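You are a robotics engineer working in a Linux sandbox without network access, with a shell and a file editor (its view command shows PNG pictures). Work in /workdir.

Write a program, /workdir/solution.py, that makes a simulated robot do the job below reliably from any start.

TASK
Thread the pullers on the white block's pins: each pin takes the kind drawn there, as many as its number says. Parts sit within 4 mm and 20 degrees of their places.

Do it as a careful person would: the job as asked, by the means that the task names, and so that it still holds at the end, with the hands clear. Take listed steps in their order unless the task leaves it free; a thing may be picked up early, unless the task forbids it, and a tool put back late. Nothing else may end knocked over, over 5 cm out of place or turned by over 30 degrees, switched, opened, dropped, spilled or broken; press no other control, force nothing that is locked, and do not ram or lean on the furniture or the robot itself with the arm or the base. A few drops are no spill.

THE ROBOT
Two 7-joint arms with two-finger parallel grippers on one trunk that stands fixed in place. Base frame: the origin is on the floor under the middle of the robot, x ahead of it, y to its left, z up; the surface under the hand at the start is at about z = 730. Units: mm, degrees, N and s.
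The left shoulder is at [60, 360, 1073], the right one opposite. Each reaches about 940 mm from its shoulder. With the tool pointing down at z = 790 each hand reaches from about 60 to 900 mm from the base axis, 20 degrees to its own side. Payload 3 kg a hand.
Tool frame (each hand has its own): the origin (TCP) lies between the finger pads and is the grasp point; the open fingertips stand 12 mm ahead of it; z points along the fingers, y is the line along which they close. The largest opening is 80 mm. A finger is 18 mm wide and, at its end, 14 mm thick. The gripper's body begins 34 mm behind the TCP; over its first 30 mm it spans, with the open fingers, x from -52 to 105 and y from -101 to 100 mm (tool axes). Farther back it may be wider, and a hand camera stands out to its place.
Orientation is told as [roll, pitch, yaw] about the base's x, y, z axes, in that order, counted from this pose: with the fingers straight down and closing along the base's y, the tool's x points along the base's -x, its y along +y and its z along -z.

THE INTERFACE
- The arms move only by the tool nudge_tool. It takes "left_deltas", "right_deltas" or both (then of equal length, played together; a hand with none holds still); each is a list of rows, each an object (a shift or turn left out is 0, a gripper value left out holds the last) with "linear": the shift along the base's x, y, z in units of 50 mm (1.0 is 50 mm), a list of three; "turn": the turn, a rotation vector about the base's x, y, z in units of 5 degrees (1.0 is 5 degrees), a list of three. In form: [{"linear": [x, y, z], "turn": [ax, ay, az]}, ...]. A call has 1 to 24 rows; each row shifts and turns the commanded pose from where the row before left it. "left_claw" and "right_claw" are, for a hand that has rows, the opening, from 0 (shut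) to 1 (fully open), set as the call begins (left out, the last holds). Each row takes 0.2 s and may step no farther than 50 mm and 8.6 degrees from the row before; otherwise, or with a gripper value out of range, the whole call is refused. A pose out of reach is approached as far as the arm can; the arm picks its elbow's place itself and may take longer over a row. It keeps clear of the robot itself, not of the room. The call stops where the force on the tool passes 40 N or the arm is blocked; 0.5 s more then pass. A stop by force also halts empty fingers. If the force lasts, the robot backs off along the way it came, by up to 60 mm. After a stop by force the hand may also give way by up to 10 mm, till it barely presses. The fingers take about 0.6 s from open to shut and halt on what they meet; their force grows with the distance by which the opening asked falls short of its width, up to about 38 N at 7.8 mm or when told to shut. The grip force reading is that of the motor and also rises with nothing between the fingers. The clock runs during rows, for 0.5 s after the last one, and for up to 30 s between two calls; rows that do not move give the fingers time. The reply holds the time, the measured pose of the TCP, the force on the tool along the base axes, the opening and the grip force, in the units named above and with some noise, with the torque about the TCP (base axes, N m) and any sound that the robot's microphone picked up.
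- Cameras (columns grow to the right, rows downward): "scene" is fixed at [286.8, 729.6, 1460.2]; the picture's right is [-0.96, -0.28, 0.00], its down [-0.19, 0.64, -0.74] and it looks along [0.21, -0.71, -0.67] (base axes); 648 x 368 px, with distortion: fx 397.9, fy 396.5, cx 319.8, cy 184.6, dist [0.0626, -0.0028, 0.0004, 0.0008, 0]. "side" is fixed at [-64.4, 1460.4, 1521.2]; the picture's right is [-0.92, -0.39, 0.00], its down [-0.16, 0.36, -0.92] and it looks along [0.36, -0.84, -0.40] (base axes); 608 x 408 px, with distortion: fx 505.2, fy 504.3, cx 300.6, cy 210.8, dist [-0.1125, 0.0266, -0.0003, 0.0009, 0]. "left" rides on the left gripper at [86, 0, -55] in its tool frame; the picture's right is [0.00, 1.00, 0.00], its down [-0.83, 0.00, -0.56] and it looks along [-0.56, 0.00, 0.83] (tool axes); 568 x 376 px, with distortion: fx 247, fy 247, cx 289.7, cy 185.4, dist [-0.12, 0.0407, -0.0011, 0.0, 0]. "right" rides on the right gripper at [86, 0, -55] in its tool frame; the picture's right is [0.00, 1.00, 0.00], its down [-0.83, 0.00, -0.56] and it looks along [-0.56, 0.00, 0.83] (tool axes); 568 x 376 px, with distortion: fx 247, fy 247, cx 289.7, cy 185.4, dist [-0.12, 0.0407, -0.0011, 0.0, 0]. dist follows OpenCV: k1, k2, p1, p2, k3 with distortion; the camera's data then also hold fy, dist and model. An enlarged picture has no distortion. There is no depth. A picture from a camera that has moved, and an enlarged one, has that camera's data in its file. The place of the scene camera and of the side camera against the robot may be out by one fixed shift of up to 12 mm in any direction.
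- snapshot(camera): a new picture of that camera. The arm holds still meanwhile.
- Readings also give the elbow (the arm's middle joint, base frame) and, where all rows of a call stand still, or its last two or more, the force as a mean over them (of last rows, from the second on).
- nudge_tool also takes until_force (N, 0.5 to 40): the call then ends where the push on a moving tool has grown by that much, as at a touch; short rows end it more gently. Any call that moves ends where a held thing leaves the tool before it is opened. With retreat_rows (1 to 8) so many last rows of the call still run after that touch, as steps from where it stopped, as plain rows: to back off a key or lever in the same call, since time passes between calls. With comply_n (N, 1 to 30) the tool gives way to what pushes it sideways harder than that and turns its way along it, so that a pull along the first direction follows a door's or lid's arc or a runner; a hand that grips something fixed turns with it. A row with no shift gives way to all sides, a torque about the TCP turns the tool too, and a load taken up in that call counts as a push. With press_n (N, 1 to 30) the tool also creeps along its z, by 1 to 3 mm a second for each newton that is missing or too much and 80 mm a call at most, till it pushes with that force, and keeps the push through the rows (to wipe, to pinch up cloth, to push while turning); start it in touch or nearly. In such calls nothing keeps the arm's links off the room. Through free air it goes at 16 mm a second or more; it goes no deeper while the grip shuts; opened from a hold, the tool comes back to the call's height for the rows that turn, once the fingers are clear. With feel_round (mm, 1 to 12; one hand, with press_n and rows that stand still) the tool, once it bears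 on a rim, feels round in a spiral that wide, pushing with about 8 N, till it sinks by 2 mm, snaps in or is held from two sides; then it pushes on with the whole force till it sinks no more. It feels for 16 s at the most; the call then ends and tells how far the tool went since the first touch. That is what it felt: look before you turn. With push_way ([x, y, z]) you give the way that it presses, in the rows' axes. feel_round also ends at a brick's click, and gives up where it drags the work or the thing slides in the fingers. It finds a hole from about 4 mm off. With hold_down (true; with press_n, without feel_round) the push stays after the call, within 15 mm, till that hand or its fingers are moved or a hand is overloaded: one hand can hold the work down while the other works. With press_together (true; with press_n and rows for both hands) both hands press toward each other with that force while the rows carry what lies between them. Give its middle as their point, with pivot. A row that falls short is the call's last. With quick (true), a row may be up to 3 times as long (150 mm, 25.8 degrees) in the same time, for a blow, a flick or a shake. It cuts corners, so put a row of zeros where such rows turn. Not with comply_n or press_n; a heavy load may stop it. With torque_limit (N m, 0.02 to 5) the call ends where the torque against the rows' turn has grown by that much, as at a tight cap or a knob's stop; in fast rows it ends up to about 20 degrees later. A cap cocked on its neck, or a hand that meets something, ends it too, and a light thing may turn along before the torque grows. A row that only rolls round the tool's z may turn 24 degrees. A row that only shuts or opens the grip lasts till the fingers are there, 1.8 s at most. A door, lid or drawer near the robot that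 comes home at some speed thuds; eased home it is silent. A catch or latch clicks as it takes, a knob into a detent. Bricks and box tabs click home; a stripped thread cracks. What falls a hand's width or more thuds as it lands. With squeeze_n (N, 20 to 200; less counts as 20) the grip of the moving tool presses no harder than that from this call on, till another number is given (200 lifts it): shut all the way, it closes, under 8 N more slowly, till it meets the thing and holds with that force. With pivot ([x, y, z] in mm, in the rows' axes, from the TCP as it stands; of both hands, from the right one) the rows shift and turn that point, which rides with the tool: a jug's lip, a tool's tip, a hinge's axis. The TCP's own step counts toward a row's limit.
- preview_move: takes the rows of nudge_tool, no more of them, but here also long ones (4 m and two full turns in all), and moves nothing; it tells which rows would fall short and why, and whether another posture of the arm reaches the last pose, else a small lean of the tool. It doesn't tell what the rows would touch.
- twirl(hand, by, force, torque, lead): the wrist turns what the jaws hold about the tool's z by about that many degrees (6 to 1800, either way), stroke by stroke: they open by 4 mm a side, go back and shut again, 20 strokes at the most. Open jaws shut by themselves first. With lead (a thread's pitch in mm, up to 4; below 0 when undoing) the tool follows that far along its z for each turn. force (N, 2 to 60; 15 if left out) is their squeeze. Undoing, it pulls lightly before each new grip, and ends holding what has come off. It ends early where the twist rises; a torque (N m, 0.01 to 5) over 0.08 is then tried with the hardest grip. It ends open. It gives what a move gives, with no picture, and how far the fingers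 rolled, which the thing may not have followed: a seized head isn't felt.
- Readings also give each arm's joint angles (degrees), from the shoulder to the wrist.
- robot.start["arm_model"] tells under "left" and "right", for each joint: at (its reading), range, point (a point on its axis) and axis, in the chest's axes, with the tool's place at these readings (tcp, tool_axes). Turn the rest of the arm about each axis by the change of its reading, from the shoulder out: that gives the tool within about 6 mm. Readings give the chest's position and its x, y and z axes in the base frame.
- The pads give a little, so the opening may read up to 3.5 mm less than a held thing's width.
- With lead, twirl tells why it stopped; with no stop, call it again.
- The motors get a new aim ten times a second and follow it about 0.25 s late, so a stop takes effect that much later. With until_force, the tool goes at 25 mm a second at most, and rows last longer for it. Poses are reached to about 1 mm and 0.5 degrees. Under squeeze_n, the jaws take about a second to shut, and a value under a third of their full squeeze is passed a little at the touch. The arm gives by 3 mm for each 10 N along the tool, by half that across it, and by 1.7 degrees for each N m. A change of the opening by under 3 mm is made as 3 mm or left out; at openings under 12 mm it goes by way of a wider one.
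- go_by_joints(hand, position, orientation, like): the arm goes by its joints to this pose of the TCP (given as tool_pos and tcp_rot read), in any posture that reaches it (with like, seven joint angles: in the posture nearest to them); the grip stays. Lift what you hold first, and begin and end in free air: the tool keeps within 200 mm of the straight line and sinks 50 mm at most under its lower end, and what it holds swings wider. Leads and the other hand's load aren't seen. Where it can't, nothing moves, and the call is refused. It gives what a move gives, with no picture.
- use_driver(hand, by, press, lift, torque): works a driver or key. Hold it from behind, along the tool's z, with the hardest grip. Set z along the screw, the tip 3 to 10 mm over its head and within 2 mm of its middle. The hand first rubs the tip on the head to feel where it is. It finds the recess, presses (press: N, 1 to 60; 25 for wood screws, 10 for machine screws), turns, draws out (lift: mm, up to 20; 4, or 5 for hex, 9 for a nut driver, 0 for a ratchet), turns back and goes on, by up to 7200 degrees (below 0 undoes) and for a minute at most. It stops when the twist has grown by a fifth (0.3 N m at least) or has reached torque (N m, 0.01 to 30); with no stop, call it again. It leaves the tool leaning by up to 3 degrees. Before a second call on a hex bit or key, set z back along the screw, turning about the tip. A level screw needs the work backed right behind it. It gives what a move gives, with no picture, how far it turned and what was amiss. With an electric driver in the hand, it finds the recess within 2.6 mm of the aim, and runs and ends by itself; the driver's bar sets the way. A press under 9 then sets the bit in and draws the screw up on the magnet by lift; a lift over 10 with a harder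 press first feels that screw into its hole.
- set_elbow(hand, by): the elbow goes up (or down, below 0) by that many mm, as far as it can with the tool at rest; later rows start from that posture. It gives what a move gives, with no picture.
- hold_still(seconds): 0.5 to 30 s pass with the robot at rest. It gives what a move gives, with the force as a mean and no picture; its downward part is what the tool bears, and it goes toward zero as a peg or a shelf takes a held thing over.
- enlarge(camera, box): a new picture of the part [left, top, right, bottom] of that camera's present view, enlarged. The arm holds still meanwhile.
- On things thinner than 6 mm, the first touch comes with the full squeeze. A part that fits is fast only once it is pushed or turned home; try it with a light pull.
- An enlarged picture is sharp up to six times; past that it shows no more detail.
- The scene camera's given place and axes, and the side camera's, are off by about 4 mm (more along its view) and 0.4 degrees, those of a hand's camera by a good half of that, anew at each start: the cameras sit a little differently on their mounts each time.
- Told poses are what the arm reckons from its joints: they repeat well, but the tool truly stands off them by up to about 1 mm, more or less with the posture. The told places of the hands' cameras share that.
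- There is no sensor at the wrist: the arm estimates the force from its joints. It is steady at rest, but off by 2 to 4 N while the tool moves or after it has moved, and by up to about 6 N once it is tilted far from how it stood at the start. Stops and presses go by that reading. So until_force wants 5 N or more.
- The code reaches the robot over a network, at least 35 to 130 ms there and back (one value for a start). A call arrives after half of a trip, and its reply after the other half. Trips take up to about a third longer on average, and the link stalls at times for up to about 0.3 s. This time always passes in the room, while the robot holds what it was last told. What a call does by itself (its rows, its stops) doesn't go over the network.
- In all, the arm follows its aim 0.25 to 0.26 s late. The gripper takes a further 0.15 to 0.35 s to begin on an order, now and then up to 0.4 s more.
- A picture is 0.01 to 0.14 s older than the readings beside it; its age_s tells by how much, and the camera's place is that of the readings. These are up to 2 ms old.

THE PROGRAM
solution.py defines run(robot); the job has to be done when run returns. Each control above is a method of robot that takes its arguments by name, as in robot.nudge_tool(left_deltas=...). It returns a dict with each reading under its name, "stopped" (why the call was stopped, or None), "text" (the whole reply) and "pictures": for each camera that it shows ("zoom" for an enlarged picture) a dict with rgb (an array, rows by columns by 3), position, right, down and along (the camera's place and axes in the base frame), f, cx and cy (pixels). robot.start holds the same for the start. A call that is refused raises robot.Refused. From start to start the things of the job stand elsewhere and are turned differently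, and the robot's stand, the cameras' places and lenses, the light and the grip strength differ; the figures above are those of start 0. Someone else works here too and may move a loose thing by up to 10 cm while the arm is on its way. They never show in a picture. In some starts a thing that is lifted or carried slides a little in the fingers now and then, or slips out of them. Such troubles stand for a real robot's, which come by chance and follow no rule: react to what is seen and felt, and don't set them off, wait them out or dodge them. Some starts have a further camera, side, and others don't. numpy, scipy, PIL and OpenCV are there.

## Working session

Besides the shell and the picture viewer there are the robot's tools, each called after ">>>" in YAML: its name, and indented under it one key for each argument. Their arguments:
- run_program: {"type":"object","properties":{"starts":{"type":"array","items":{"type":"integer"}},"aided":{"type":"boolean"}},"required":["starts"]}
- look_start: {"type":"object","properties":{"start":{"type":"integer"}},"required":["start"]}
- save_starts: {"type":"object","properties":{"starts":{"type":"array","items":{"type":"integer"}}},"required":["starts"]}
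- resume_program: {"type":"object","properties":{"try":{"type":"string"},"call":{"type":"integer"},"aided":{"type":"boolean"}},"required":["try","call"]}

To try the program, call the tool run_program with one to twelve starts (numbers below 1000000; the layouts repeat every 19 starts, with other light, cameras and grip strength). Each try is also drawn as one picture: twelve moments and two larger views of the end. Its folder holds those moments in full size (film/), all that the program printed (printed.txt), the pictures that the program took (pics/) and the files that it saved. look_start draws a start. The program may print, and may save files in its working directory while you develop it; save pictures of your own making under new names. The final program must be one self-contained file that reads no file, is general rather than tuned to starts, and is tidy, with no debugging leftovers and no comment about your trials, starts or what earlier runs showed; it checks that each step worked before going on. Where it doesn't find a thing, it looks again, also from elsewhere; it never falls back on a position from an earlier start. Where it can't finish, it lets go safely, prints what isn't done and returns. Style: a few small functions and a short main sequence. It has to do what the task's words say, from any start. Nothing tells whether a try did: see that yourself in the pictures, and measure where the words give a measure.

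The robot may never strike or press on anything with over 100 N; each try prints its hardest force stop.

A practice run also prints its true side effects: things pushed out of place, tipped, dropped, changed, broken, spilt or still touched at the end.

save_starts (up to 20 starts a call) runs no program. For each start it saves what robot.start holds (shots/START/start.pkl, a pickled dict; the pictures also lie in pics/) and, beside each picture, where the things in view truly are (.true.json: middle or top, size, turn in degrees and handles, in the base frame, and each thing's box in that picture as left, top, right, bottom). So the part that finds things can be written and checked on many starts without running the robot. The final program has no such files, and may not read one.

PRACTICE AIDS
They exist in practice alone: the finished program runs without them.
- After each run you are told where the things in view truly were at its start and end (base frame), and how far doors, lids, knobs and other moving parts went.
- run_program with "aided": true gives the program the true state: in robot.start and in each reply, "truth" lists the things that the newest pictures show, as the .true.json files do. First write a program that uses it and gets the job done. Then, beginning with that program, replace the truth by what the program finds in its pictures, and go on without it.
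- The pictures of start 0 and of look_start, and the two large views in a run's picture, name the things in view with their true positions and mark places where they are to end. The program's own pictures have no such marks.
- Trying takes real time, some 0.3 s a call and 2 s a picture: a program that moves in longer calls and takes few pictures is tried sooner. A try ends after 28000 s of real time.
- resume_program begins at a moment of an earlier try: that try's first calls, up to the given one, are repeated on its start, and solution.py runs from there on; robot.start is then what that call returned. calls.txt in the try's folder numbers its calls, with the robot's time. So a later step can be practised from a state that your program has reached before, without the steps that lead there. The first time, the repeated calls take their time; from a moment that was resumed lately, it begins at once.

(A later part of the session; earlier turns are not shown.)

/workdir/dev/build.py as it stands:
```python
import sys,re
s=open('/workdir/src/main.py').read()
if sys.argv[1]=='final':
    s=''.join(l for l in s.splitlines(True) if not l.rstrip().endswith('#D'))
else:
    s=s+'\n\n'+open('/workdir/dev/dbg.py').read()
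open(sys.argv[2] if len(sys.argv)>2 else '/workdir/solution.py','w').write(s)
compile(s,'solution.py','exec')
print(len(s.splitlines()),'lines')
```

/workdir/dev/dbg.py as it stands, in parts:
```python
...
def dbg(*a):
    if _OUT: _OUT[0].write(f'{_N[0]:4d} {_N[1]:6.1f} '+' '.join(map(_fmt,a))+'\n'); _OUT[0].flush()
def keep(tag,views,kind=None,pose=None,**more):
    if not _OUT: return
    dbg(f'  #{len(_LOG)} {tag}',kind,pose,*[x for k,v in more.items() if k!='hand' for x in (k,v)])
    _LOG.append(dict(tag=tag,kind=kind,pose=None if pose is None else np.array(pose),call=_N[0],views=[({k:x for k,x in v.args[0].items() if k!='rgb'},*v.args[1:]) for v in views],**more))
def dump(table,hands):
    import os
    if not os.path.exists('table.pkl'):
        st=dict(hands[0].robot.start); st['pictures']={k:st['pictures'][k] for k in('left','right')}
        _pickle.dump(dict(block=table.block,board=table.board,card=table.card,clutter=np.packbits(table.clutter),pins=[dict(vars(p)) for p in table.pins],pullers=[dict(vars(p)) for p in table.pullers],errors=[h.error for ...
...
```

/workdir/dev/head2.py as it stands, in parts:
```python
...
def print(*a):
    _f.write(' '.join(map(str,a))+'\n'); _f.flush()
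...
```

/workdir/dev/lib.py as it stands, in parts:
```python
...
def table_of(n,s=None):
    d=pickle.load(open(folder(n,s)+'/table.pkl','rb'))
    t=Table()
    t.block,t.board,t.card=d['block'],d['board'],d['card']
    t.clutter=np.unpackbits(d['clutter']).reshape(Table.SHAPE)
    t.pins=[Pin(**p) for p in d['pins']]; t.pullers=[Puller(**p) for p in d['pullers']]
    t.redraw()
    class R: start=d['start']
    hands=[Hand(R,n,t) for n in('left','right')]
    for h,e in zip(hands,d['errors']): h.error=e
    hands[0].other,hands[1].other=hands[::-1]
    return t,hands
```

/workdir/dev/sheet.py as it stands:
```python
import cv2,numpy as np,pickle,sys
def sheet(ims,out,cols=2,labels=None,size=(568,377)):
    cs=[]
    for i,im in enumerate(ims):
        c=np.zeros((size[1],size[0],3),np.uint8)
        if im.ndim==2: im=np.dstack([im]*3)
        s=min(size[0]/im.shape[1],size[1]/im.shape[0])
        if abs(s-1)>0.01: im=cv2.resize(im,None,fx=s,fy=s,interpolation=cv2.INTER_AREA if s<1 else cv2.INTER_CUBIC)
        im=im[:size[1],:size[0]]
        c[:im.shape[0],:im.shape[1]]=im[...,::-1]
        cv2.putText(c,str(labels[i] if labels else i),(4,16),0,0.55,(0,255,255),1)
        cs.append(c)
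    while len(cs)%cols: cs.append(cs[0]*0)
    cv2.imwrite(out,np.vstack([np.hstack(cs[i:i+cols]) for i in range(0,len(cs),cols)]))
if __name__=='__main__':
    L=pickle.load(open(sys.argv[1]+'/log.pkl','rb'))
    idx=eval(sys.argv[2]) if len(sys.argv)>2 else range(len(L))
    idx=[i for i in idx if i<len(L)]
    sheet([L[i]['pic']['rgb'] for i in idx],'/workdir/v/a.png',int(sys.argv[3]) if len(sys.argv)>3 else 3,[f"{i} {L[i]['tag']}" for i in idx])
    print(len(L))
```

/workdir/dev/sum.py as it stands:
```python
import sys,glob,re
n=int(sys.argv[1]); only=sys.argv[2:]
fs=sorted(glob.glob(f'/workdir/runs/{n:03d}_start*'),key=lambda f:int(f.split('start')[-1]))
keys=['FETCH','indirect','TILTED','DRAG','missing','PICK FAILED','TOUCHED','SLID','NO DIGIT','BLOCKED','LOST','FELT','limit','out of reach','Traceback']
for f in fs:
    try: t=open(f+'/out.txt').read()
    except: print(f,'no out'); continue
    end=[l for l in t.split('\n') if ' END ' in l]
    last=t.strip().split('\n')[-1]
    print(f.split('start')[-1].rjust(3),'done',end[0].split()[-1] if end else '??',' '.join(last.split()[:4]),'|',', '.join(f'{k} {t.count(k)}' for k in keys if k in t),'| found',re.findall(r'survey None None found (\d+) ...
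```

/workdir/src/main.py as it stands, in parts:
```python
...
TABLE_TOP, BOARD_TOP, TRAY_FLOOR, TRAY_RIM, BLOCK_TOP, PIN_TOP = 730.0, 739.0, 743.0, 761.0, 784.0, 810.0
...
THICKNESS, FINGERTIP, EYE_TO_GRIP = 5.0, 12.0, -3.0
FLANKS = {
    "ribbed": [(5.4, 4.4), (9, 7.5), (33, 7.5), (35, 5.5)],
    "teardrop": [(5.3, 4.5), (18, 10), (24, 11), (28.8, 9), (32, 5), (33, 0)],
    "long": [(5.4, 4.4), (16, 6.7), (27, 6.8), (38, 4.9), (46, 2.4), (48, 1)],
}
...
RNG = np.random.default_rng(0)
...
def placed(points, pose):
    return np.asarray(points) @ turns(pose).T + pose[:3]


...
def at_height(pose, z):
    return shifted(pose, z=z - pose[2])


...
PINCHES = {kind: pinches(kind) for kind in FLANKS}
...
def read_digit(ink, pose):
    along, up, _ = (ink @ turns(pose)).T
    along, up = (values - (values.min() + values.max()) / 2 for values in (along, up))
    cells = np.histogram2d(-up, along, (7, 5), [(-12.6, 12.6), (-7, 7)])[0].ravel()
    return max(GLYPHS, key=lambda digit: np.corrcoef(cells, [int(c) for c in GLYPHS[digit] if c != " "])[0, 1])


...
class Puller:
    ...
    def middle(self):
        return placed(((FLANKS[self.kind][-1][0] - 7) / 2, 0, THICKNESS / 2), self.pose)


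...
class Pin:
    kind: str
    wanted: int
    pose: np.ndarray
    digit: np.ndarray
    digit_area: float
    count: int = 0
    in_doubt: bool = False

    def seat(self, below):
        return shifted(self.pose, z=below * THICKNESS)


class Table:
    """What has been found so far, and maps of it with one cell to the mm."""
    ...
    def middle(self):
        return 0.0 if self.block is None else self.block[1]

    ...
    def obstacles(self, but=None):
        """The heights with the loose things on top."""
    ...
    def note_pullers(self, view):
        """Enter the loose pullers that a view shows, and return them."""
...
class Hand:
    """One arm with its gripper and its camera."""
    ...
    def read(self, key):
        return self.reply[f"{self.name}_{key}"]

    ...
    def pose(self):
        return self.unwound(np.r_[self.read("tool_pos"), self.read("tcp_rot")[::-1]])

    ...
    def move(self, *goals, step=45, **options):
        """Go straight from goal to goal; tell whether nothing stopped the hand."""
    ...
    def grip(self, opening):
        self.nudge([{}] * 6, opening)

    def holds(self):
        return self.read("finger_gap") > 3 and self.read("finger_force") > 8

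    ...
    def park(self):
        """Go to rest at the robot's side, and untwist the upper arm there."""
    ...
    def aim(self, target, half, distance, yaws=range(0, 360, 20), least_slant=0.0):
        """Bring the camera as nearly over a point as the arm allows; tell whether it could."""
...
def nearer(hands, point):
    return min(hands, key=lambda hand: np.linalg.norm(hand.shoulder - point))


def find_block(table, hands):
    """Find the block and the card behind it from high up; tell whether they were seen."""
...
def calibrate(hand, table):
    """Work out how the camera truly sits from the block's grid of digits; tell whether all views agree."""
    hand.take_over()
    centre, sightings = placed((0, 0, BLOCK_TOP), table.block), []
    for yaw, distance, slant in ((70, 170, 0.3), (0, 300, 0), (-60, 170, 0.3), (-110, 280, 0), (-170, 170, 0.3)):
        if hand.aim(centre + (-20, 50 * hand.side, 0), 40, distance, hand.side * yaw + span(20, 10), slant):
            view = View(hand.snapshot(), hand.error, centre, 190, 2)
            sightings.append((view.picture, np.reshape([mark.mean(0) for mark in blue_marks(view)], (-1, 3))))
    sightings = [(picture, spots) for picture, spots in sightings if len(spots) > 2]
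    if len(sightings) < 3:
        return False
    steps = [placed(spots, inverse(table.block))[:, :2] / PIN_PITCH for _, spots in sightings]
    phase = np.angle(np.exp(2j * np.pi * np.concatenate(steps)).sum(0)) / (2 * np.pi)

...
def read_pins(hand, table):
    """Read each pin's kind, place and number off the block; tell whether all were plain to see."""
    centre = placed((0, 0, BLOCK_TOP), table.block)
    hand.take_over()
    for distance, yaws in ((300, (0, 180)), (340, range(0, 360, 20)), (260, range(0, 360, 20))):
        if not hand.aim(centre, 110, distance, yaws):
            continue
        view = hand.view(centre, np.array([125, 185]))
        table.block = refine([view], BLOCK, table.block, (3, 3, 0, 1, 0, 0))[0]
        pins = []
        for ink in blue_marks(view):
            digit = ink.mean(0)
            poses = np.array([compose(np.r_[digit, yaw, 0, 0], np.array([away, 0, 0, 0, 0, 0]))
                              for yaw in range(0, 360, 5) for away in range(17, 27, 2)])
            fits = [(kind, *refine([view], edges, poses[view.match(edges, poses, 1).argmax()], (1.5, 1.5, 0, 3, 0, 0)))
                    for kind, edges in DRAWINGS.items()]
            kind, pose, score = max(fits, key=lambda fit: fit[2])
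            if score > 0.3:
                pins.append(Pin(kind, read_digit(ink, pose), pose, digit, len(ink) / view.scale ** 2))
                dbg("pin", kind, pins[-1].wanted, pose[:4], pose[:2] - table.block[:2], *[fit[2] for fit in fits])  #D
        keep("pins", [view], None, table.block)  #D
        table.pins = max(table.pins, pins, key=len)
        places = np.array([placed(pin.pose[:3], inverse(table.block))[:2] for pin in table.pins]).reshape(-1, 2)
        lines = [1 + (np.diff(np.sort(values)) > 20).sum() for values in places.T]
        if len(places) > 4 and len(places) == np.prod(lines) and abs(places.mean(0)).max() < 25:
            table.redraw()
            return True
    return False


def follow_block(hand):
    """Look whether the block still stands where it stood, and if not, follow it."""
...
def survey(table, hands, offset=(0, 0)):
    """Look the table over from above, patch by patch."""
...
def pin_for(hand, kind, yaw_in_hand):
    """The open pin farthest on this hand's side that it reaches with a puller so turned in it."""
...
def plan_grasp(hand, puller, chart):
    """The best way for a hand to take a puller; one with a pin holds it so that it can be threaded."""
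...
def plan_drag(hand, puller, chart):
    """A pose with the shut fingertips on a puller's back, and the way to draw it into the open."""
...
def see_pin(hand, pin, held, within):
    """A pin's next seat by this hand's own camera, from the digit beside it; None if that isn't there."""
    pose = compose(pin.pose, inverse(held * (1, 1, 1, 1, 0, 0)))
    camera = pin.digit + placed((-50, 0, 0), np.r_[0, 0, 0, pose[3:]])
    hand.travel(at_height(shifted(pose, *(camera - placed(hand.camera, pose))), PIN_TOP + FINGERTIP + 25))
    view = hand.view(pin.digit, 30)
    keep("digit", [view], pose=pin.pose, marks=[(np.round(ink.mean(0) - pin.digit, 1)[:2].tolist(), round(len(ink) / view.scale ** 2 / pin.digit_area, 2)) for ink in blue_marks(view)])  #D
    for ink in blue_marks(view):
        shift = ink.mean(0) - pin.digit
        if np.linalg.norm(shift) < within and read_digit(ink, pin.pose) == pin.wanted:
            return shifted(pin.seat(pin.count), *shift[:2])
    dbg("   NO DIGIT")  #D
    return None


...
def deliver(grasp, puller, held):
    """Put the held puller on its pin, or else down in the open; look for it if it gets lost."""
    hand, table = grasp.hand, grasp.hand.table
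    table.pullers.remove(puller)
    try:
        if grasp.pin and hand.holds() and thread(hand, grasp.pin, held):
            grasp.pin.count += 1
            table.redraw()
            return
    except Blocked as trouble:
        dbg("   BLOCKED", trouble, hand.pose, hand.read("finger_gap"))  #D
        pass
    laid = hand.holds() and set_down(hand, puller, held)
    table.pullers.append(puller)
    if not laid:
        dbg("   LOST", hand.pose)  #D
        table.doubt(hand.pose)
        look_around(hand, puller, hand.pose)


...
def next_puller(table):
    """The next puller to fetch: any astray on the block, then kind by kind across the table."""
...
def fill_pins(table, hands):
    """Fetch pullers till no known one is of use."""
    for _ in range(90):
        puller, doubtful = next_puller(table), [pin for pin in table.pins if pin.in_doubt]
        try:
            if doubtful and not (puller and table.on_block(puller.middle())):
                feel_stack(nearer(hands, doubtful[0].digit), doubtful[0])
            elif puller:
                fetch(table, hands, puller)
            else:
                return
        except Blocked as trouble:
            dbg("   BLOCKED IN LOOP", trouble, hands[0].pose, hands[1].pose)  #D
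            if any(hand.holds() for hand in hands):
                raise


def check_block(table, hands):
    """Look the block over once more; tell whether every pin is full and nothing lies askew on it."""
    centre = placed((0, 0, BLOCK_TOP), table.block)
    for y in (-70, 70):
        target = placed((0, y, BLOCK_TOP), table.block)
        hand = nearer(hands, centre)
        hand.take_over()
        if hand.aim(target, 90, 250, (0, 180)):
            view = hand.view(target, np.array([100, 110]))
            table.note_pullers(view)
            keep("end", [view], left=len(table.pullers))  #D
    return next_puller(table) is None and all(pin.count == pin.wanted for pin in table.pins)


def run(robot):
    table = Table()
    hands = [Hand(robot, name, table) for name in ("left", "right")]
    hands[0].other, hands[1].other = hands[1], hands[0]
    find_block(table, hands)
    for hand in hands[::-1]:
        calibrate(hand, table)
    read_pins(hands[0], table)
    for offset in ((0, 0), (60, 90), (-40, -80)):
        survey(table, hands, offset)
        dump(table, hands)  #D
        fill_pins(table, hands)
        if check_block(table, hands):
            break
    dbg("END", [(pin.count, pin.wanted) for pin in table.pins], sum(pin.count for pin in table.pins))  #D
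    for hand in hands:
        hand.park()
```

```bash
cd /workdir; python3 - <<'EOF'
s=open('src/main.py').read()
def rep(a,b,n=1):
    global s
    assert s.count(a)==n,(a,s.count(a))
    s=s.replace(a,b)
rep("    digit_area: float\n","")
rep("read_digit(ink, pose), pose, digit, len(ink) / view.scale ** 2))","read_digit(ink, pose), pose, digit))")
rep("round(len(ink) / view.scale ** 2 / pin.digit_area, 2))","round(len(ink) / view.scale ** 2), read_digit(ink, pin.pose), pin.wanted)")
rep('''    except Blocked as trouble:
        dbg("   BLOCKED", trouble, hand.pose, hand.read("finger_gap"))  #D
        pass
''','''    except Blocked as trouble:
        print(f"Threading was cut short: {trouble}")
        dbg("   BLOCKED", trouble, hand.pose, hand.read("finger_gap"))  #D
''')
rep('''            dbg("   BLOCKED IN LOOP", trouble, hands[0].pose, hands[1].pose)  #D
''','''            print(f"A move was cut short: {trouble}")
            dbg("   BLOCKED IN LOOP", trouble, hands[0].pose, hands[1].pose)  #D
''')
rep('''        if hand.aim(centre + (-20, 50 * hand.side, 0), 40,''','''        if hand.aim(centre + (-20, 50 * hand.side, 0) + np.r_[RNG.uniform(-10, 10, 2), 0], 40,''')
i=s.index("def check_block")
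s=s[:i]+'''def check_block(table, hands):
    """Look the block over once more; tell whether every pin is full and nothing lies askew on it."""
    hand = nearer(hands, table.block[:3])
    follow_block(hand)
    for y in (-70, 70):
        target = placed((0, y, BLOCK_TOP), table.block)
        if hand.aim(target, 90, 250, (0, 180)):
            view = hand.view(target, np.array([100, 110]))
            table.note_pullers(view)
            keep("end", [view], left=len(table.pullers))  #D
    return next_puller(table) is None and all(pin.count == pin.wanted for pin in table.pins)


def get_ready(table, hands):
    """Find the block, set both cameras right and read the pins; tell whether that worked."""
    return any(find_block(table, hands) and all(any(calibrate(hand, table) for _ in range(3)) for hand in hands[::-1])
               and read_pins(hands[0], table) for _ in range(3))


def do_job(table, hands):
    """Survey the table and fill the pins, again from other places while pullers are missing."""
    for offset in ((0, 0), (60, 90), (-40, -80)):
        survey(table, hands, offset)
        dump(table, hands)  #D
        fill_pins(table, hands)
        if check_block(table, hands):
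            return


def let_go(hand):
    """Lower whatever the hand still holds onto what is beneath, and withdraw."""
    try:
        if hand.holds():
            hand.move(at_height(hand.pose, TABLE_TOP + FINGERTIP), step=4, until_force=6)
            hand.grip(hand.read("finger_gap") + 12)
        hand.park()
    except (Blocked, hand.robot.Refused) as trouble:
        print(f"The {hand.name} hand did not get to its rest: {trouble}")


def run(robot):
    table = Table()
    hands = [Hand(robot, name, table) for name in ("left", "right")]
    hands[0].other, hands[1].other = hands[1], hands[0]
    try:
        if get_ready(table, hands):
            do_job(table, hands)
        else:
            print("Not done: the block and its numbers could not be made out.")
    except (Blocked, robot.Refused) as trouble:
        print(f"Stopped early: {trouble}")
        dbg("   STOPPED EARLY", trouble)  #D
    dbg("END", [(pin.count, pin.wanted) for pin in table.pins], sum(pin.count for pin in table.pins))  #D
    for hand in sorted(hands, key=lambda hand: hand.parked):
        let_go(hand)
    for pin in table.pins:
        if pin.count != pin.wanted:
            print(f"Not done: a pin for {pin.kind} pullers holds {pin.count} of {pin.wanted}.")
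'''
open('src/main.py','w').write(s)
l=open('dev/lib.py').read()
l=l.replace("t.pins=[Pin(**p) for p in d['pins']]; t.pullers=[Puller(**p) for p in d['pullers']]",
 "F=lambda C,p:C(**{k:v for k,v in p.items() if k in C.__dataclass_fields__}); t.pins=[F(Pin,p) for p in d['pins']]; t.pullers=[F(Puller,p) for p in d['pullers']]")
open('dev/lib.py','w').write(l)
l=open('dev/sum.py').read()
l=l.replace("'Traceback']","'Traceback','MOVED','TIME UP','STOPPED EARLY']")
open('dev/sum.py','w').write(l)
EOF
python3 dev/build.py dev
cat > dev/p1.py <<'EOF'
import sys; sys.path.insert(0,'/workdir/dev')
from lib import *
import time
for s in map(int,sys.argv[2:]):
    t,hands=table_of(int(sys.argv[1]),s)
    print('start',s,'block',t.block[[0,1,3]],len(t.pullers))
    for p in t.pullers:
        t0=time.process_time()
        chart=t.obstacles(but=p); hand=nearer(hands,p.middle())
        g=min(filter(None,(plan_grasp(h,p,chart) for h in (hand,hand.other))),key=lambda g:g.cost+8*(g.hand is not hand),default=None)
        msg='direct '+g.hand.name if g and g.pin else ('indirect w%.1f pitch %d'%(g.width,g.pose[4]) if g else 'NONE')
        if not g: msg+=' drag '+str(plan_drag(hand,p,chart))
        if not (g and g.pin): print('   ',p.kind,p.pose,msg,'%.1fs'%(time.process_time()-t0))
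EOF
OMP_NUM_THREADS=1 python3 dev/p1.py 11 0 1 3 7
```

```text
1312 lines
start 0 block [640.19 -74.52  -0.36] 20
    ribbed [ 421.   -307.15  730.    279.56   -2.11   -7.52] indirect w42.0 pitch 0 0.1s
    teardrop [ 511.58 -326.12  743.    233.74   -2.34   -2.15] indirect w40.0 pitch 0 0.1s
    long [ 582.85 -309.01  743.    259.39   -1.74   -4.81] indirect w55.0 pitch 0 0.1s
    long [ 530.59 -439.24  743.     84.93    1.94   17.16] indirect w55.0 pitch 0 0.1s
    ribbed [ 683.55 -383.8   743.    273.05    4.48    8.67] indirect w41.9 pitch 0 0.1s
    long [ 723.44 -348.97  743.     81.39    1.01    5.51] indirect w55.0 pitch 0 0.1s
    teardrop [ 673.01 -443.39  743.    283.11   -0.24    3.81] indirect w21.9 pitch 0 0.1s
    ribbed [ 754.75 -472.97  743.    184.33   -4.53    4.27] NONE drag (array([ 736.22, -474.  ,  761.47,  270.  ,    0.  ,    0.  ]), array([-25.46,  25.46,   0.  ])) 0.4s
    ribbed [ 764.74 -121.87  739.     84.8     0.55    2.15] indirect w42.0 pitch 0 0.1s
    long [ 516.78 -227.03  739.    161.58    8.05    1.09] indirect w14.0 pitch 0 0.1s
    teardrop [508.4  -12.17 739.   210.25  -1.79  -6.93] indirect w21.9 pitch 0 0.1s
    teardrop [501.47  48.16 739.   198.82   4.59   3.25] indirect w14.0 pitch 0 0.1s
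    ribbed [740.53 164.82 743.   294.46   8.9    1.31] indirect w14.0 pitch 0 0.1s
    ribbed [790.63 168.18 730.    72.1    0.71  -2.02] indirect w42.0 pitch 0 0.1s
    teardrop [712.19 353.92 730.    72.87  10.27  -4.52] NONE drag None 0.3s
    long [749.26 287.1  743.   172.66  -2.75 -10.86] indirect w13.6 pitch 0 0.1s
    ribbed [577.95 264.73 743.   301.58  -1.15 -13.21] indirect w42.0 pitch 0 0.1s
    teardrop [614.77 302.64 743.   353.29   3.3   -4.34] indirect w40.0 pitch 0 0.1s
    ribbed [459.59 362.94 730.     1.47  -2.8    7.38] indirect w42.0 pitch 0 0.1s
    long [482.39 250.45 743.    89.5   12.09  -2.53] indirect w14.0 pitch 0 0.1s
start 1 block [ 540.98 -124.07    0.  ] 20
    ribbed [ 445.33 -369.09  743.    144.98    0.98    8.28] indirect w42.0 pitch 0 0.1s
    teardrop [ 381.21 -515.81  743.    161.03    0.14   -0.53] NONE drag (array([ 363.21, -509.67,  759.95,  345.  ,    0.  ,    0.  ]), array([36.,  0.,  0.])) 0.3s
    long [ 486.75 -357.17  743.    260.62    0.71   -2.17] indirect w55.0 pitch 0 0.1s
    long [ 431.7  -489.49  743.     83.94   -1.65   -5.61] indirect w55.0 pitch 0 0.1s
    long [ 624.33 -398.    743.     82.24   -0.24    3.14] indirect w55.0 pitch 0 0.1s
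    ribbed [ 539.19 -508.51  743.     91.21   -4.77   -1.57] indirect w15.0 pitch 0 0.1s
    teardrop [ 718.99 -382.61  730.    152.16    7.58   16.34] NONE drag None 0.3s
    ribbed [ 667.06 -210.79  739.    110.34   -2.47    2.6 ] indirect w42.3 pitch 16 0.1s
    ribbed [ 675.85 -294.48  730.    174.44   -9.88    8.38] NONE drag None 0.2s
    long [ 312.29 -152.6   730.     13.77  -15.6    -0.39] indirect w13.6 pitch -8 0.1s
    teardrop [ 402.9  -161.56  739.    250.31   15.82    0.31] indirect w14.0 pitch 0 0.1s
    ribbed [465.51 119.83 743.   128.2    0.24   1.16] indirect w15.0 pitch 0 0.1s
    ribbed [376.32 -47.39 739.   316.22   0.71  -4.93] indirect w15.0 pitch 0 0.1s
    teardrop [362.35  78.64 743.     4.08   0.62  11.01] NONE drag (array([381.43,  79.04, 759.7 ,   0.  ,   0.  ,   0.  ]), array([25.46, 25.46,  0.  ])) 0.4s
    teardrop [536.11 156.58 743.   133.89  12.64  13.67] indirect w14.0 pitch 0 0.1s
    ribbed [751.02 182.56 730.   197.52  -3.11  16.28] indirect w42.0 pitch 0 0.1s
    ribbed [803.44 173.55 730.    57.26  -2.69  -1.  ] indirect w15.0 pitch 0 0.1s
    long [663.15 -34.26 739.    71.06   5.09   3.46] NONE drag (array([665.04, -11.24, 754.38, 345.  ,   0.  ,   0.  ]), array([34.77,  9.32,  0.  ])) 0.3s
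    teardrop [443.97 313.26 730.     0.6   -3.12   4.44] indirect w40.0 pitch 0 0.1s
    long [384.56 200.54 743.    89.72  12.03  -2.9 ] indirect w14.0 pitch 0 0.1s
start 3 block [640.72 -76.77   0.31] 20
    long [ 429.75 -381.31  730.    271.6     4.58   -5.66] NONE drag None 0.3s
    long [ 531.03 -441.35  743.     83.85   -1.61   -5.68] indirect w55.0 pitch 0 0.1s
    ribbed [ 498.82 -296.43  743.    208.46   -1.53   14.98] indirect w42.0 pitch 0 0.1s
    long [ 584.   -310.2   743.    257.31   -9.13   -8.59] indirect w55.0 pitch 0 0.1s
    ribbed [ 501.39 -391.    743.    181.45   -2.93    3.3 ] indirect w42.0 pitch 0 0.1s
    teardrop [ 695.5  -380.85  743.    229.8     8.85   -2.31] indirect w14.0 pitch 0 0.1s
    long [ 724.09 -350.46  743.     81.32    1.99    4.46] indirect w55.0 pitch 0 0.1s
    ribbed [ 726.33 -435.91  743.     90.     -3.1     9.4 ] indirect w42.0 pitch 0 0.0s
    ribbed [ 776.35 -137.5   730.    287.73    8.03   -0.19] NONE drag None 0.3s
    teardrop [ 517.29 -150.38  739.    126.35   -5.47    8.17] indirect w39.3 pitch 0 0.1s
    teardrop [531.85 158.06 743.   102.25   1.46   1.57] indirect w21.9 pitch 0 0.1s
    teardrop [454.66 140.8  743.    21.32   1.33   0.35] indirect w21.9 pitch 0 0.1s
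    ribbed [533.29 217.02 743.   188.93   6.03  17.5 ] indirect w41.9 pitch 0 0.1s
    teardrop [472.89 -10.21 739.    81.51  10.69  -1.86] indirect w14.0 pitch 0 0.1s
    teardrop [591.58 153.27 743.   240.94   9.48 -12.9 ] indirect w14.0 pitch 0 0.1s
    long [729.6  161.35 743.   143.43   0.67  -2.76] indirect w55.0 pitch 0 0.1s
    ribbed [794.21 250.94 730.   257.86  -1.7   -2.08] indirect w41.9 pitch 0 0.1s
    ribbed [775.93 135.69 730.    48.35  10.58   7.25] NONE drag None 0.2s
    ribbed [515.29 293.97 743.   351.79  -0.04  -5.14] indirect w15.0 pitch 0 0.1s
    long [483.53 247.82 743.    89.94  12.32  -1.25] indirect w14.0 pitch 0 0.1s
start 7 block [ 588.04 -125.27   -0.04] 20
    long [ 478.   -489.78  743.     82.95   -4.42   -2.84] indirect w55.0 pitch 0 0.1s
    long [ 533.51 -358.27  743.    259.54   -2.34   -4.78] indirect w55.0 pitch 0 0.1s
    ribbed [ 624.89 -365.53  743.    272.97   -2.08    2.28] indirect w15.0 pitch 0 0.1s
    long [ 671.26 -399.77  743.     81.72    1.49    4.65] indirect w55.0 pitch 0 0.1s
    ribbed [ 597.86 -512.8   743.     55.43  -10.3     1.42] indirect w15.0 pitch 0 0.1s
    ribbed [ 639.8  -552.88  730.    300.1    -0.35  -13.77] indirect w15.0 pitch 0 0.1s
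    teardrop [ 750.19 -407.43  730.    272.55   -5.46   -1.75] indirect w40.0 pitch 0 0.1s
    teardrop [412.04 -98.34 739.    46.39   2.11   5.27] indirect w40.0 pitch -8 0.1s
    teardrop [ 409.43 -163.81  739.    223.07    8.01  -12.03] indirect w14.0 pitch -8 0.1s
    ribbed [ 452.54 -271.69  739.    262.18   -6.65    4.14] indirect w15.0 pitch 0 0.1s
    teardrop [ 468.81 -138.15  739.    259.03   -0.38   -3.61] indirect w40.0 pitch 0 0.1s
    long [ 355.24 -268.96  730.    316.93    2.68   -8.9 ] indirect w14.0 pitch 0 0.1s
    ribbed [431.72  -6.16 739.   275.6   -6.23   3.62] indirect w42.0 pitch 0 0.1s
    teardrop [556.38  76.08 743.    14.87  -0.26   9.62] indirect w39.3 pitch 0 0.1s
    ribbed [639.24 123.77 743.   217.69  -1.16  16.79] indirect w42.0 pitch 0 0.1s
    ribbed [679.55 171.59 743.   134.48   0.57   2.54] indirect w15.0 pitch 0 0.1s
    long [777.6  160.74 730.    -3.14   5.35 -18.05] indirect w54.1 pitch 16 0.1s
    teardrop [578.73 324.87 730.   298.32  -9.3   -6.11] indirect w14.0 pitch 0 0.1s
    ribbed [497.39 280.33 743.   192.61   0.68   3.83] indirect w42.3 pitch 0 0.1s
    long [432.6  200.26 743.    90.    11.88  -2.16] indirect w14.0 pitch 0 0.1s
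```

```bash
cd /workdir; sed -i 's/^    for p in t.pullers:$/    for p in t.pullers: p.pose[4:]=0\n    for p in t.pullers:/' dev/p1.py; OMP_NUM_THREADS=1 python3 dev/p1.py 11 0 1 2 3 5 6 7 8
```

```text
start 0 block [640.19 -74.52  -0.36] 20
    ribbed [ 421.   -307.15  730.    279.56    0.      0.  ] indirect w42.3 pitch 0 0.1s
    teardrop [ 511.58 -326.12  743.    233.74    0.      0.  ] indirect w40.0 pitch 0 0.1s
    long [ 582.85 -309.01  743.    259.39    0.      0.  ] indirect w55.0 pitch 0 0.1s
    long [ 530.59 -439.24  743.     84.93    0.      0.  ] indirect w55.0 pitch 0 0.1s
    ribbed [ 683.55 -383.8   743.    273.05    0.      0.  ] indirect w15.0 pitch 0 0.1s
    long [ 723.44 -348.97  743.     81.39    0.      0.  ] indirect w55.0 pitch 0 0.1s
    teardrop [ 673.01 -443.39  743.    283.11    0.      0.  ] indirect w21.9 pitch 0 0.1s
    ribbed [ 754.75 -472.97  743.    184.33    0.      0.  ] NONE drag (array([ 735.8 , -474.41,  760.  ,  270.  ,    0.  ,    0.  ]), array([-25.46,  25.46,   0.  ])) 0.3s
    ribbed [ 764.74 -121.87  739.     84.8     0.      0.  ] indirect w42.0 pitch 0 0.1s
    long [ 516.78 -227.03  739.    161.58    0.      0.  ] indirect w55.0 pitch 0 0.1s
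    teardrop [508.4  -12.17 739.   210.25   0.     0.  ] indirect w21.9 pitch 0 0.1s
    teardrop [501.47  48.16 739.   198.82   0.     0.  ] indirect w40.0 pitch 0 0.1s
    ribbed [740.53 164.82 743.   294.46   0.     0.  ] indirect w14.0 pitch 0 0.1s
    ribbed [790.63 168.18 730.    72.1    0.     0.  ] indirect w42.0 pitch 0 0.1s
    teardrop [712.19 353.92 730.    72.87   0.     0.  ] indirect w21.9 pitch 0 0.1s
    long [749.26 287.1  743.   172.66   0.     0.  ] indirect w13.6 pitch 0 0.1s
    ribbed [577.95 264.73 743.   301.58   0.     0.  ] indirect w15.0 pitch 0 0.1s
    teardrop [614.77 302.64 743.   353.29   0.     0.  ] indirect w38.9 pitch 0 0.1s
    ribbed [459.59 362.94 730.     1.47   0.     0.  ] indirect w42.0 pitch 0 0.1s
    long [482.39 250.45 743.    89.5    0.     0.  ] indirect w55.0 pitch 0 0.1s
start 1 block [ 540.98 -124.07    0.  ] 20
    ribbed [ 445.33 -369.09  743.    144.98    0.      0.  ] indirect w15.0 pitch 0 0.1s
    teardrop [ 381.21 -515.81  743.    161.03    0.      0.  ] NONE drag (array([ 363.24, -509.63,  760.  ,  345.  ,    0.  ,    0.  ]), array([36.,  0.,  0.])) 0.3s
    long [ 486.75 -357.17  743.    260.62    0.      0.  ] indirect w55.0 pitch 0 0.1s
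    long [ 431.7  -489.49  743.     83.94    0.      0.  ] indirect w55.0 pitch 0 0.1s
    long [ 624.33 -398.    743.     82.24    0.      0.  ] indirect w55.0 pitch 0 0.1s
    ribbed [ 539.19 -508.51  743.     91.21    0.      0.  ] indirect w15.0 pitch 0 0.1s
    teardrop [ 718.99 -382.61  730.    152.16    0.      0.  ] indirect w21.8 pitch -8 0.1s
    ribbed [ 667.06 -210.79  739.    110.34    0.      0.  ] indirect w42.3 pitch 16 0.1s
    ribbed [ 675.85 -294.48  730.    174.44    0.      0.  ] NONE drag None 0.3s
    long [ 312.29 -152.6   730.     13.77    0.      0.  ] indirect w14.0 pitch 0 0.1s
    teardrop [ 402.9  -161.56  739.    250.31    0.      0.  ] indirect w40.0 pitch 0 0.1s
    ribbed [465.51 119.83 743.   128.2    0.     0.  ] indirect w15.0 pitch 0 0.1s
    ribbed [376.32 -47.39 739.   316.22   0.     0.  ] indirect w15.0 pitch 0 0.1s
    teardrop [362.35  78.64 743.     4.08   0.     0.  ] NONE drag (array([381.31,  79.99, 760.  ,   0.  ,   0.  ,   0.  ]), array([25.46, 25.46,  0.  ])) 0.4s
    teardrop [536.11 156.58 743.   133.89   0.     0.  ] indirect w40.0 pitch 0 0.1s
    ribbed [751.02 182.56 730.   197.52   0.     0.  ] indirect w42.0 pitch 0 0.1s
    ribbed [803.44 173.55 730.    57.26   0.     0.  ] indirect w15.0 pitch 0 0.1s
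    long [663.15 -34.26 739.    71.06   0.     0.  ] indirect w55.0 pitch 0 0.1s
    teardrop [443.97 313.26 730.     0.6    0.     0.  ] indirect w40.0 pitch 0 0.1s
    long [384.56 200.54 743.    89.72   0.     0.  ] indirect w55.0 pitch 0 0.1s
start 2 block [639.26 -26.24   0.  ] 20
    long [ 529.99 -391.08  743.     84.9     0.      0.  ] indirect w55.0 pitch 0 0.1s
    ribbed [ 455.39 -404.7   743.    327.29    0.      0.  ] NONE drag (array([ 471.38, -414.96,  760.  ,  330.  ,    0.  ,    0.  ]), array([28.98,  7.76,  0.  ])) 0.3s
    long [ 584.69 -259.55  743.    259.71    0.      0.  ] indirect w55.0 pitch 0 0.1s
    ribbed [ 598.41 -415.14  743.     92.07    0.      0.  ] indirect w15.0 pitch 0 0.1s
    teardrop [ 682.32 -357.21  743.    263.37    0.      0.  ] indirect w21.9 pitch 0 0.1s
    long [ 724.9  -300.02  743.     81.77    0.      0.  ] indirect w55.0 pitch 0 0.1s
    ribbed [ 686.45 -331.22  743.     91.03    0.      0.  ] indirect w15.0 pitch 0 0.1s
    long [ 680.56 -462.03  730.    179.39    0.      0.  ] indirect w55.0 pitch 0 0.1s
    ribbed [ 755.44 -388.28  743.    169.54    0.      0.  ] indirect w15.0 pitch 0 0.1s
    teardrop [ 449.35 -146.57  739.     11.24    0.      0.  ] indirect w40.0 pitch 0 0.1s
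    teardrop [424.18 -76.4  730.   282.55   0.     0.  ] indirect w39.3 pitch 0 0.1s
    ribbed [445.44  19.97 739.   287.83   0.     0.  ] indirect w15.0 pitch 0 0.1s
    teardrop [535.78 202.51 743.    94.84   0.     0.  ] indirect w40.0 pitch 0 0.1s
    teardrop [483.46  80.03 739.   327.84   0.     0.  ] indirect w21.9 pitch 0 0.1s
    long [727.04 229.5  743.   259.1    0.     0.  ] indirect w13.6 pitch 0 0.1s
    ribbed [884.45 236.43 730.   147.23   0.     0.  ] indirect w15.0 pitch -8 0.1s
    ribbed [769.51 119.06 739.    16.19   0.     0.  ] indirect w14.0 pitch 0 0.1s
    teardrop [644.31 428.3  730.   290.74   0.     0.  ] indirect w14.0 pitch 0 0.1s
    ribbed [550.79 372.11 743.   222.62   0.     0.  ] indirect w15.0 pitch 0 0.1s
    long [482.67 298.99 743.    89.57   0.     0.  ] indirect w55.0 pitch 0 0.1s
start 3 block [640.72 -76.77   0.31] 20
    long [ 429.75 -381.31  730.    271.6     0.      0.  ] indirect w55.0 pitch 0 0.1s
    long [ 531.03 -441.35  743.     83.85    0.      0.  ] indirect w55.0 pitch 0 0.1s
    ribbed [ 498.82 -296.43  743.    208.46    0.      0.  ] indirect w15.0 pitch 0 0.1s
    long [ 584.   -310.2   743.    257.31    0.      0.  ] indirect w55.0 pitch 0 0.1s
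    ribbed [ 501.39 -391.    743.    181.45    0.      0.  ] indirect w42.0 pitch 0 0.1s
    teardrop [ 695.5  -380.85  743.    229.8     0.      0.  ] indirect w40.0 pitch 0 0.1s
    long [ 724.09 -350.46  743.     81.32    0.      0.  ] indirect w55.0 pitch 0 0.1s
    ribbed [ 726.33 -435.91  743.     90.      0.      0.  ] indirect w15.0 pitch 0 0.1s
    ribbed [ 776.35 -137.5   730.    287.73    0.      0.  ] NONE drag None 0.3s
    teardrop [ 517.29 -150.38  739.    126.35    0.      0.  ] indirect w39.3 pitch 0 0.1s
    teardrop [531.85 158.06 743.   102.25   0.     0.  ] indirect w21.9 pitch 0 0.1s
    teardrop [454.66 140.8  743.    21.32   0.     0.  ] indirect w21.9 pitch 0 0.1s
    ribbed [533.29 217.02 743.   188.93   0.     0.  ] indirect w42.0 pitch 0 0.1s
    teardrop [472.89 -10.21 739.    81.51   0.     0.  ] indirect w40.0 pitch 0 0.1s
    teardrop [591.58 153.27 743.   240.94   0.     0.  ] indirect w14.0 pitch 0 0.1s
    long [729.6  161.35 743.   143.43   0.     0.  ] indirect w55.0 pitch 0 0.1s
    ribbed [794.21 250.94 730.   257.86   0.     0.  ] indirect w41.9 pitch 0 0.1s
    ribbed [775.93 135.69 730.    48.35   0.     0.  ] NONE drag (array([794.81, 149.89, 748.  ,   0.  ,  -8.  ,   0.  ]), array([36.,  0.,  0.])) 0.2s
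    ribbed [515.29 293.97 743.   351.79   0.     0.  ] indirect w15.0 pitch 0 0.1s
    long [483.53 247.82 743.    89.94   0.     0.  ] indirect w55.0 pitch 0 0.1s
start 5 block [589.25 -25.54  -0.03] 20
    teardrop [ 434.47 -275.67  743.    244.99    0.      0.  ] indirect w40.0 pitch 0 0.1s
    long [ 531.76 -260.51  743.    260.34    0.      0.  ] indirect w55.0 pitch 0 0.1s
    long [ 479.57 -391.65  743.     84.09    0.      0.  ] indirect w55.0 pitch 0 0.1s
    ribbed [ 554.18 -373.23  743.    276.48    0.      0.  ] indirect w15.0 pitch 0 0.1s
    long [ 672.54 -300.34  743.     82.14    0.      0.  ] indirect w55.0 pitch 0 0.1s
    teardrop [ 629.8  -357.5   743.    263.42    0.      0.  ] indirect w40.0 pitch 0 0.1s
    ribbed [ 654.62 -461.54  730.    354.79    0.      0.  ] indirect w42.0 pitch 0 0.1s
    ribbed [ 726.31 -333.4   730.     13.78    0.      0.  ] indirect w15.0 pitch 0 0.1s
    ribbed [ 719.47 -150.16  739.     -1.93    0.      0.  ] indirect w15.0 pitch 0 0.1s
    teardrop [417.69   4.04 739.   228.34   0.     0.  ] indirect w40.0 pitch 0 0.1s
    long [ 398.09 -124.47  739.    285.03    0.      0.  ] indirect w55.0 pitch 0 0.1s
    teardrop [433.24 268.35 743.   231.36   0.     0.  ] indirect w14.0 pitch 0 0.1s
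    ribbed [521.98 280.85 743.   196.     0.     0.  ] indirect w15.0 pitch 0 0.1s
    teardrop [518.17 231.92 743.   310.51   0.     0.  ] indirect w40.0 pitch 0 0.1s
    teardrop [392.04  78.42 739.   277.13   0.     0.  ] indirect w40.0 pitch 0 0.1s
    ribbed [587.66 141.34 739.    -1.41   0.     0.  ] indirect w42.0 pitch 0 0.1s
    ribbed [641.61 213.42 743.    69.26   0.     0.  ] indirect w42.0 pitch 0 0.1s
    long [802.75 301.62 730.   246.63   0.     0.  ] indirect w55.0 pitch 0 0.1s
    ribbed [699.77 317.66 743.   222.61   0.     0.  ] indirect w15.0 pitch 0 0.1s
    long [433.06 299.71 743.    89.11   0.     0.  ] indirect w13.6 pitch 0 0.1s
start 6 block [590.1   26.27  -0.  ] 20
    ribbed [ 429.86 -353.45  743.    312.68    0.      0.  ] indirect w15.0 pitch 0 0.1s
    long [ 532.92 -209.46  743.    259.71    0.      0.  ] indirect w55.0 pitch 0 0.1s
    teardrop [ 380.46 -261.19  730.     98.61    0.      0.  ] indirect w39.6 pitch 0 0.2s
    long [ 478.09 -340.6   743.     85.27    0.      0.  ] indirect w55.0 pitch 0 0.1s
    ribbed [ 525.52 -368.88  743.     62.89    0.      0.  ] indirect w15.0 pitch 0 0.1s
    ribbed [ 627.05 -215.64  743.    273.03    0.      0.  ] indirect w15.0 pitch 0 0.1s
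    long [ 673.79 -250.29  743.     80.97    0.      0.  ] indirect w55.0 pitch 0 0.1s
    teardrop [ 615.51 -291.12  743.    327.19    0.      0.  ] indirect w40.0 pitch 0 0.1s
    ribbed [ 737.9  -184.46  730.    105.04    0.      0.  ] indirect w41.9 pitch 0 0.1s
    long [384.15 -85.68 730.   290.43   0.     0.  ] NONE drag None 0.3s
    ribbed [423.6  191.38 739.    16.62   0.     0.  ] indirect w41.9 pitch 0 0.1s
    ribbed [459.95  97.99 739.   136.28   0.     0.  ] indirect w15.0 pitch 0 0.1s
    teardrop [528.62 301.97 743.   184.04   0.     0.  ] indirect w40.0 pitch 0 0.1s
    teardrop [506.19 221.14 743.    65.08   0.     0.  ] indirect w21.9 pitch 0 0.1s
    teardrop [571.32 287.95 743.     9.55   0.     0.  ] indirect w40.0 pitch 0 0.1s
    ribbed [664.23 340.85 743.   295.44   0.     0.  ] indirect w15.0 pitch 0 0.1s
    long [705.66 110.89 739.     6.69   0.     0.  ] indirect w13.6 pitch 0 0.1s
    ribbed [726.01 332.09 730.    67.12   0.     0.  ] NONE drag (array([734.56, 352.36, 747.  ,   0.  ,   0.  ,   0.  ]), array([36.,  0.,  0.])) 0.3s
    teardrop [601.83 452.3  730.    71.4    0.     0.  ] indirect w21.9 pitch 0 0.1s
    long [433.55 350.08 743.    89.74   0.     0.  ] indirect w55.0 pitch 0 0.1s
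start 7 block [ 588.04 -125.27   -0.04] 20
    long [ 478.   -489.78  743.     82.95    0.      0.  ] indirect w55.0 pitch 0 0.1s
    long [ 533.51 -358.27  743.    259.54    0.      0.  ] indirect w55.0 pitch 0 0.1s
    ribbed [ 624.89 -365.53  743.    272.97    0.      0.  ] indirect w15.0 pitch 0 0.1s
    long [ 671.26 -399.77  743.     81.72    0.      0.  ] indirect w55.0 pitch 0 0.1s
    ribbed [ 597.86 -512.8   743.     55.43    0.      0.  ] indirect w15.0 pitch 0 0.1s
    ribbed [ 639.8  -552.88  730.    300.1     0.      0.  ] indirect w15.0 pitch 0 0.1s
    teardrop [ 750.19 -407.43  730.    272.55    0.      0.  ] indirect w40.0 pitch 0 0.1s
    teardrop [412.04 -98.34 739.    46.39   0.     0.  ] indirect w40.0 pitch 0 0.1s
    teardrop [ 409.43 -163.81  739.    223.07    0.      0.  ] indirect w40.0 pitch 0 0.1s
    ribbed [ 452.54 -271.69  739.    262.18    0.      0.  ] indirect w15.0 pitch 0 0.1s
    teardrop [ 468.81 -138.15  739.    259.03    0.      0.  ] indirect w40.0 pitch 0 0.1s
    long [ 355.24 -268.96  730.    316.93    0.      0.  ] indirect w14.0 pitch 8 0.1s
    ribbed [431.72  -6.16 739.   275.6    0.     0.  ] indirect w42.0 pitch 0 0.1s
    teardrop [556.38  76.08 743.    14.87   0.     0.  ] indirect w39.3 pitch 0 0.1s
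    ribbed [639.24 123.77 743.   217.69   0.     0.  ] indirect w15.0 pitch 0 0.1s
    ribbed [679.55 171.59 743.   134.48   0.     0.  ] indirect w15.0 pitch 0 0.1s
    long [777.6  160.74 730.    -3.14   0.     0.  ] indirect w55.0 pitch 0 0.1s
    teardrop [578.73 324.87 730.   298.32   0.     0.  ] indirect w14.0 pitch 0 0.1s
    ribbed [497.39 280.33 743.   192.61   0.     0.  ] indirect w42.3 pitch 0 0.1s
    long [432.6  200.26 743.    90.     0.     0.  ] indirect w55.0 pitch 0 0.1s
start 8 block [589.96 -25.52   0.  ] 20
    long [ 479.03 -391.31  743.     85.14    0.      0.  ] indirect w55.0 pitch 0 0.1s
    long [ 532.09 -260.79  743.    260.19    0.      0.  ] indirect w55.0 pitch 0 0.1s
    ribbed [ 489.51 -480.59  730.     78.27    0.      0.  ] indirect w15.0 pitch 0 0.1s
    teardrop [ 553.94 -421.    743.    173.93    0.      0.  ] indirect w40.0 pitch 0 0.1s
    long [ 673.04 -301.27  743.     81.63    0.      0.  ] indirect w55.0 pitch 0 0.1s
    ribbed [ 625.94 -376.46  743.     -2.53    0.      0.  ] indirect w15.0 pitch 0 0.1s
    ribbed [ 672.23 -425.73  743.      8.36    0.      0.  ] NONE drag (array([ 691.03, -422.97,  760.  ,  285.  ,    0.  ,    0.  ]), array([-31.18,  18.  ,   0.  ])) 0.3s
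    ribbed [ 744.3  -301.12  730.    251.39    0.      0.  ] indirect w41.9 pitch 0 0.1s
    ribbed [750.19   5.07 730.    82.84   0.     0.  ] indirect w42.0 pitch 0 0.1s
    teardrop [ 728.79 -152.33  730.    261.01    0.      0.  ] NONE drag None 0.3s
    long [728.98 -95.81 730.    91.26   0.     0.  ] indirect w55.0 pitch 0 0.1s
    long [ 354.77 -101.09  730.     25.38    0.      0.  ] indirect w14.0 pitch 0 0.1s
    ribbed [472.15  31.34 739.   182.13   0.     0.  ] indirect w15.0 pitch 0 0.1s
    teardrop [399.53  49.41 739.   266.04   0.     0.  ] indirect w40.0 pitch 0 0.1s
    teardrop [424.88 109.52 739.    73.62   0.     0.  ] indirect w21.9 pitch 0 0.1s
    ribbed [442.05 169.8  743.   164.94   0.     0.  ] NONE drag (array([423.7 , 174.73, 760.  , 270.  ,   0.  ,   0.  ]), array([ 9.32, 34.77,  0.  ])) 0.3s
    teardrop [524.4  240.61 743.   306.18   0.     0.  ] indirect w40.0 pitch 0 0.1s
    ribbed [702.66 295.29 743.   187.96   0.     0.  ] indirect w15.0 pitch 0 0.1s
    teardrop [556.38 335.33 743.   223.21   0.     0.  ] indirect w38.9 pitch 0 0.1s
    long [433.75 299.25 743.    89.56   0.     0.  ] indirect w55.0 pitch 0 0.1s
```

```bash
cd /workdir; cat > dev/p2.py <<'EOF'
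import sys; sys.path.insert(0,'/workdir/dev')
from lib import *
for k in PINCHES: print(k); w=PINCHES[k]; print(w[w[:,2]==0][:8])
t,hands=table_of(11,0)
for h in hands: print([pin_for(h,k,y) is not None for k in FLANKS for y in (0,180)])
print([(p.kind,p.wanted,p.count,p.in_doubt) for p in t.pins])
EOF
OMP_NUM_THREADS=1 python3 dev/p2.py
```

```text
ribbed
[[-6.   -0.    0.   13.96  5.77]
 [-4.   -0.    0.   13.96  4.01]
 [-2.   -0.    0.   13.96  2.01]
 [ 2.   -0.09  0.   14.81  6.89]
 [ 4.    0.    0.   15.    5.98]
 [ 6.    0.    0.   15.    4.98]
 [ 8.    0.    0.   15.    3.98]
 [10.    0.    0.   15.    2.98]]
teardrop
[[-6.   -0.    0.   13.96  5.76]
 [-4.   -0.    0.   13.96  4.01]
 [-2.   -0.    0.   13.96  2.01]
 [ 0.   -0.    0.   13.96  0.01]
 [18.    0.    0.   21.94  5.69]
 [20.    0.    0.   21.94  3.69]
 [22.    0.    0.   21.94  1.69]
 [24.    0.    0.   21.94 -0.31]]
long
[[-6.   -0.    0.   13.96  5.77]
 [-4.   -0.    0.   13.96  4.02]
 [-2.   -0.    0.   13.96  2.02]
 [ 0.   -0.    0.   13.96  0.02]
 [ 2.   -0.    0.   13.96 -1.98]
 [ 4.   -0.    0.   13.96 -3.98]
 [ 6.   -0.    0.   13.96 -5.74]
 [ 8.    0.01  0.   13.7  -6.5 ]]
[True, False, True, False, True, False]
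[False, True, False, True, False, True]
[('ribbed', 3, 0, False), ('teardrop', 3, 0, False), ('long', 1, 0, False), ('ribbed', 2, 0, False), ('long', 3, 0, False), ('teardrop', 1, 0, False), ('long', 2, 0, False), ('teardrop', 2, 0, False), ('ribbed', 3, 0, False)]
```

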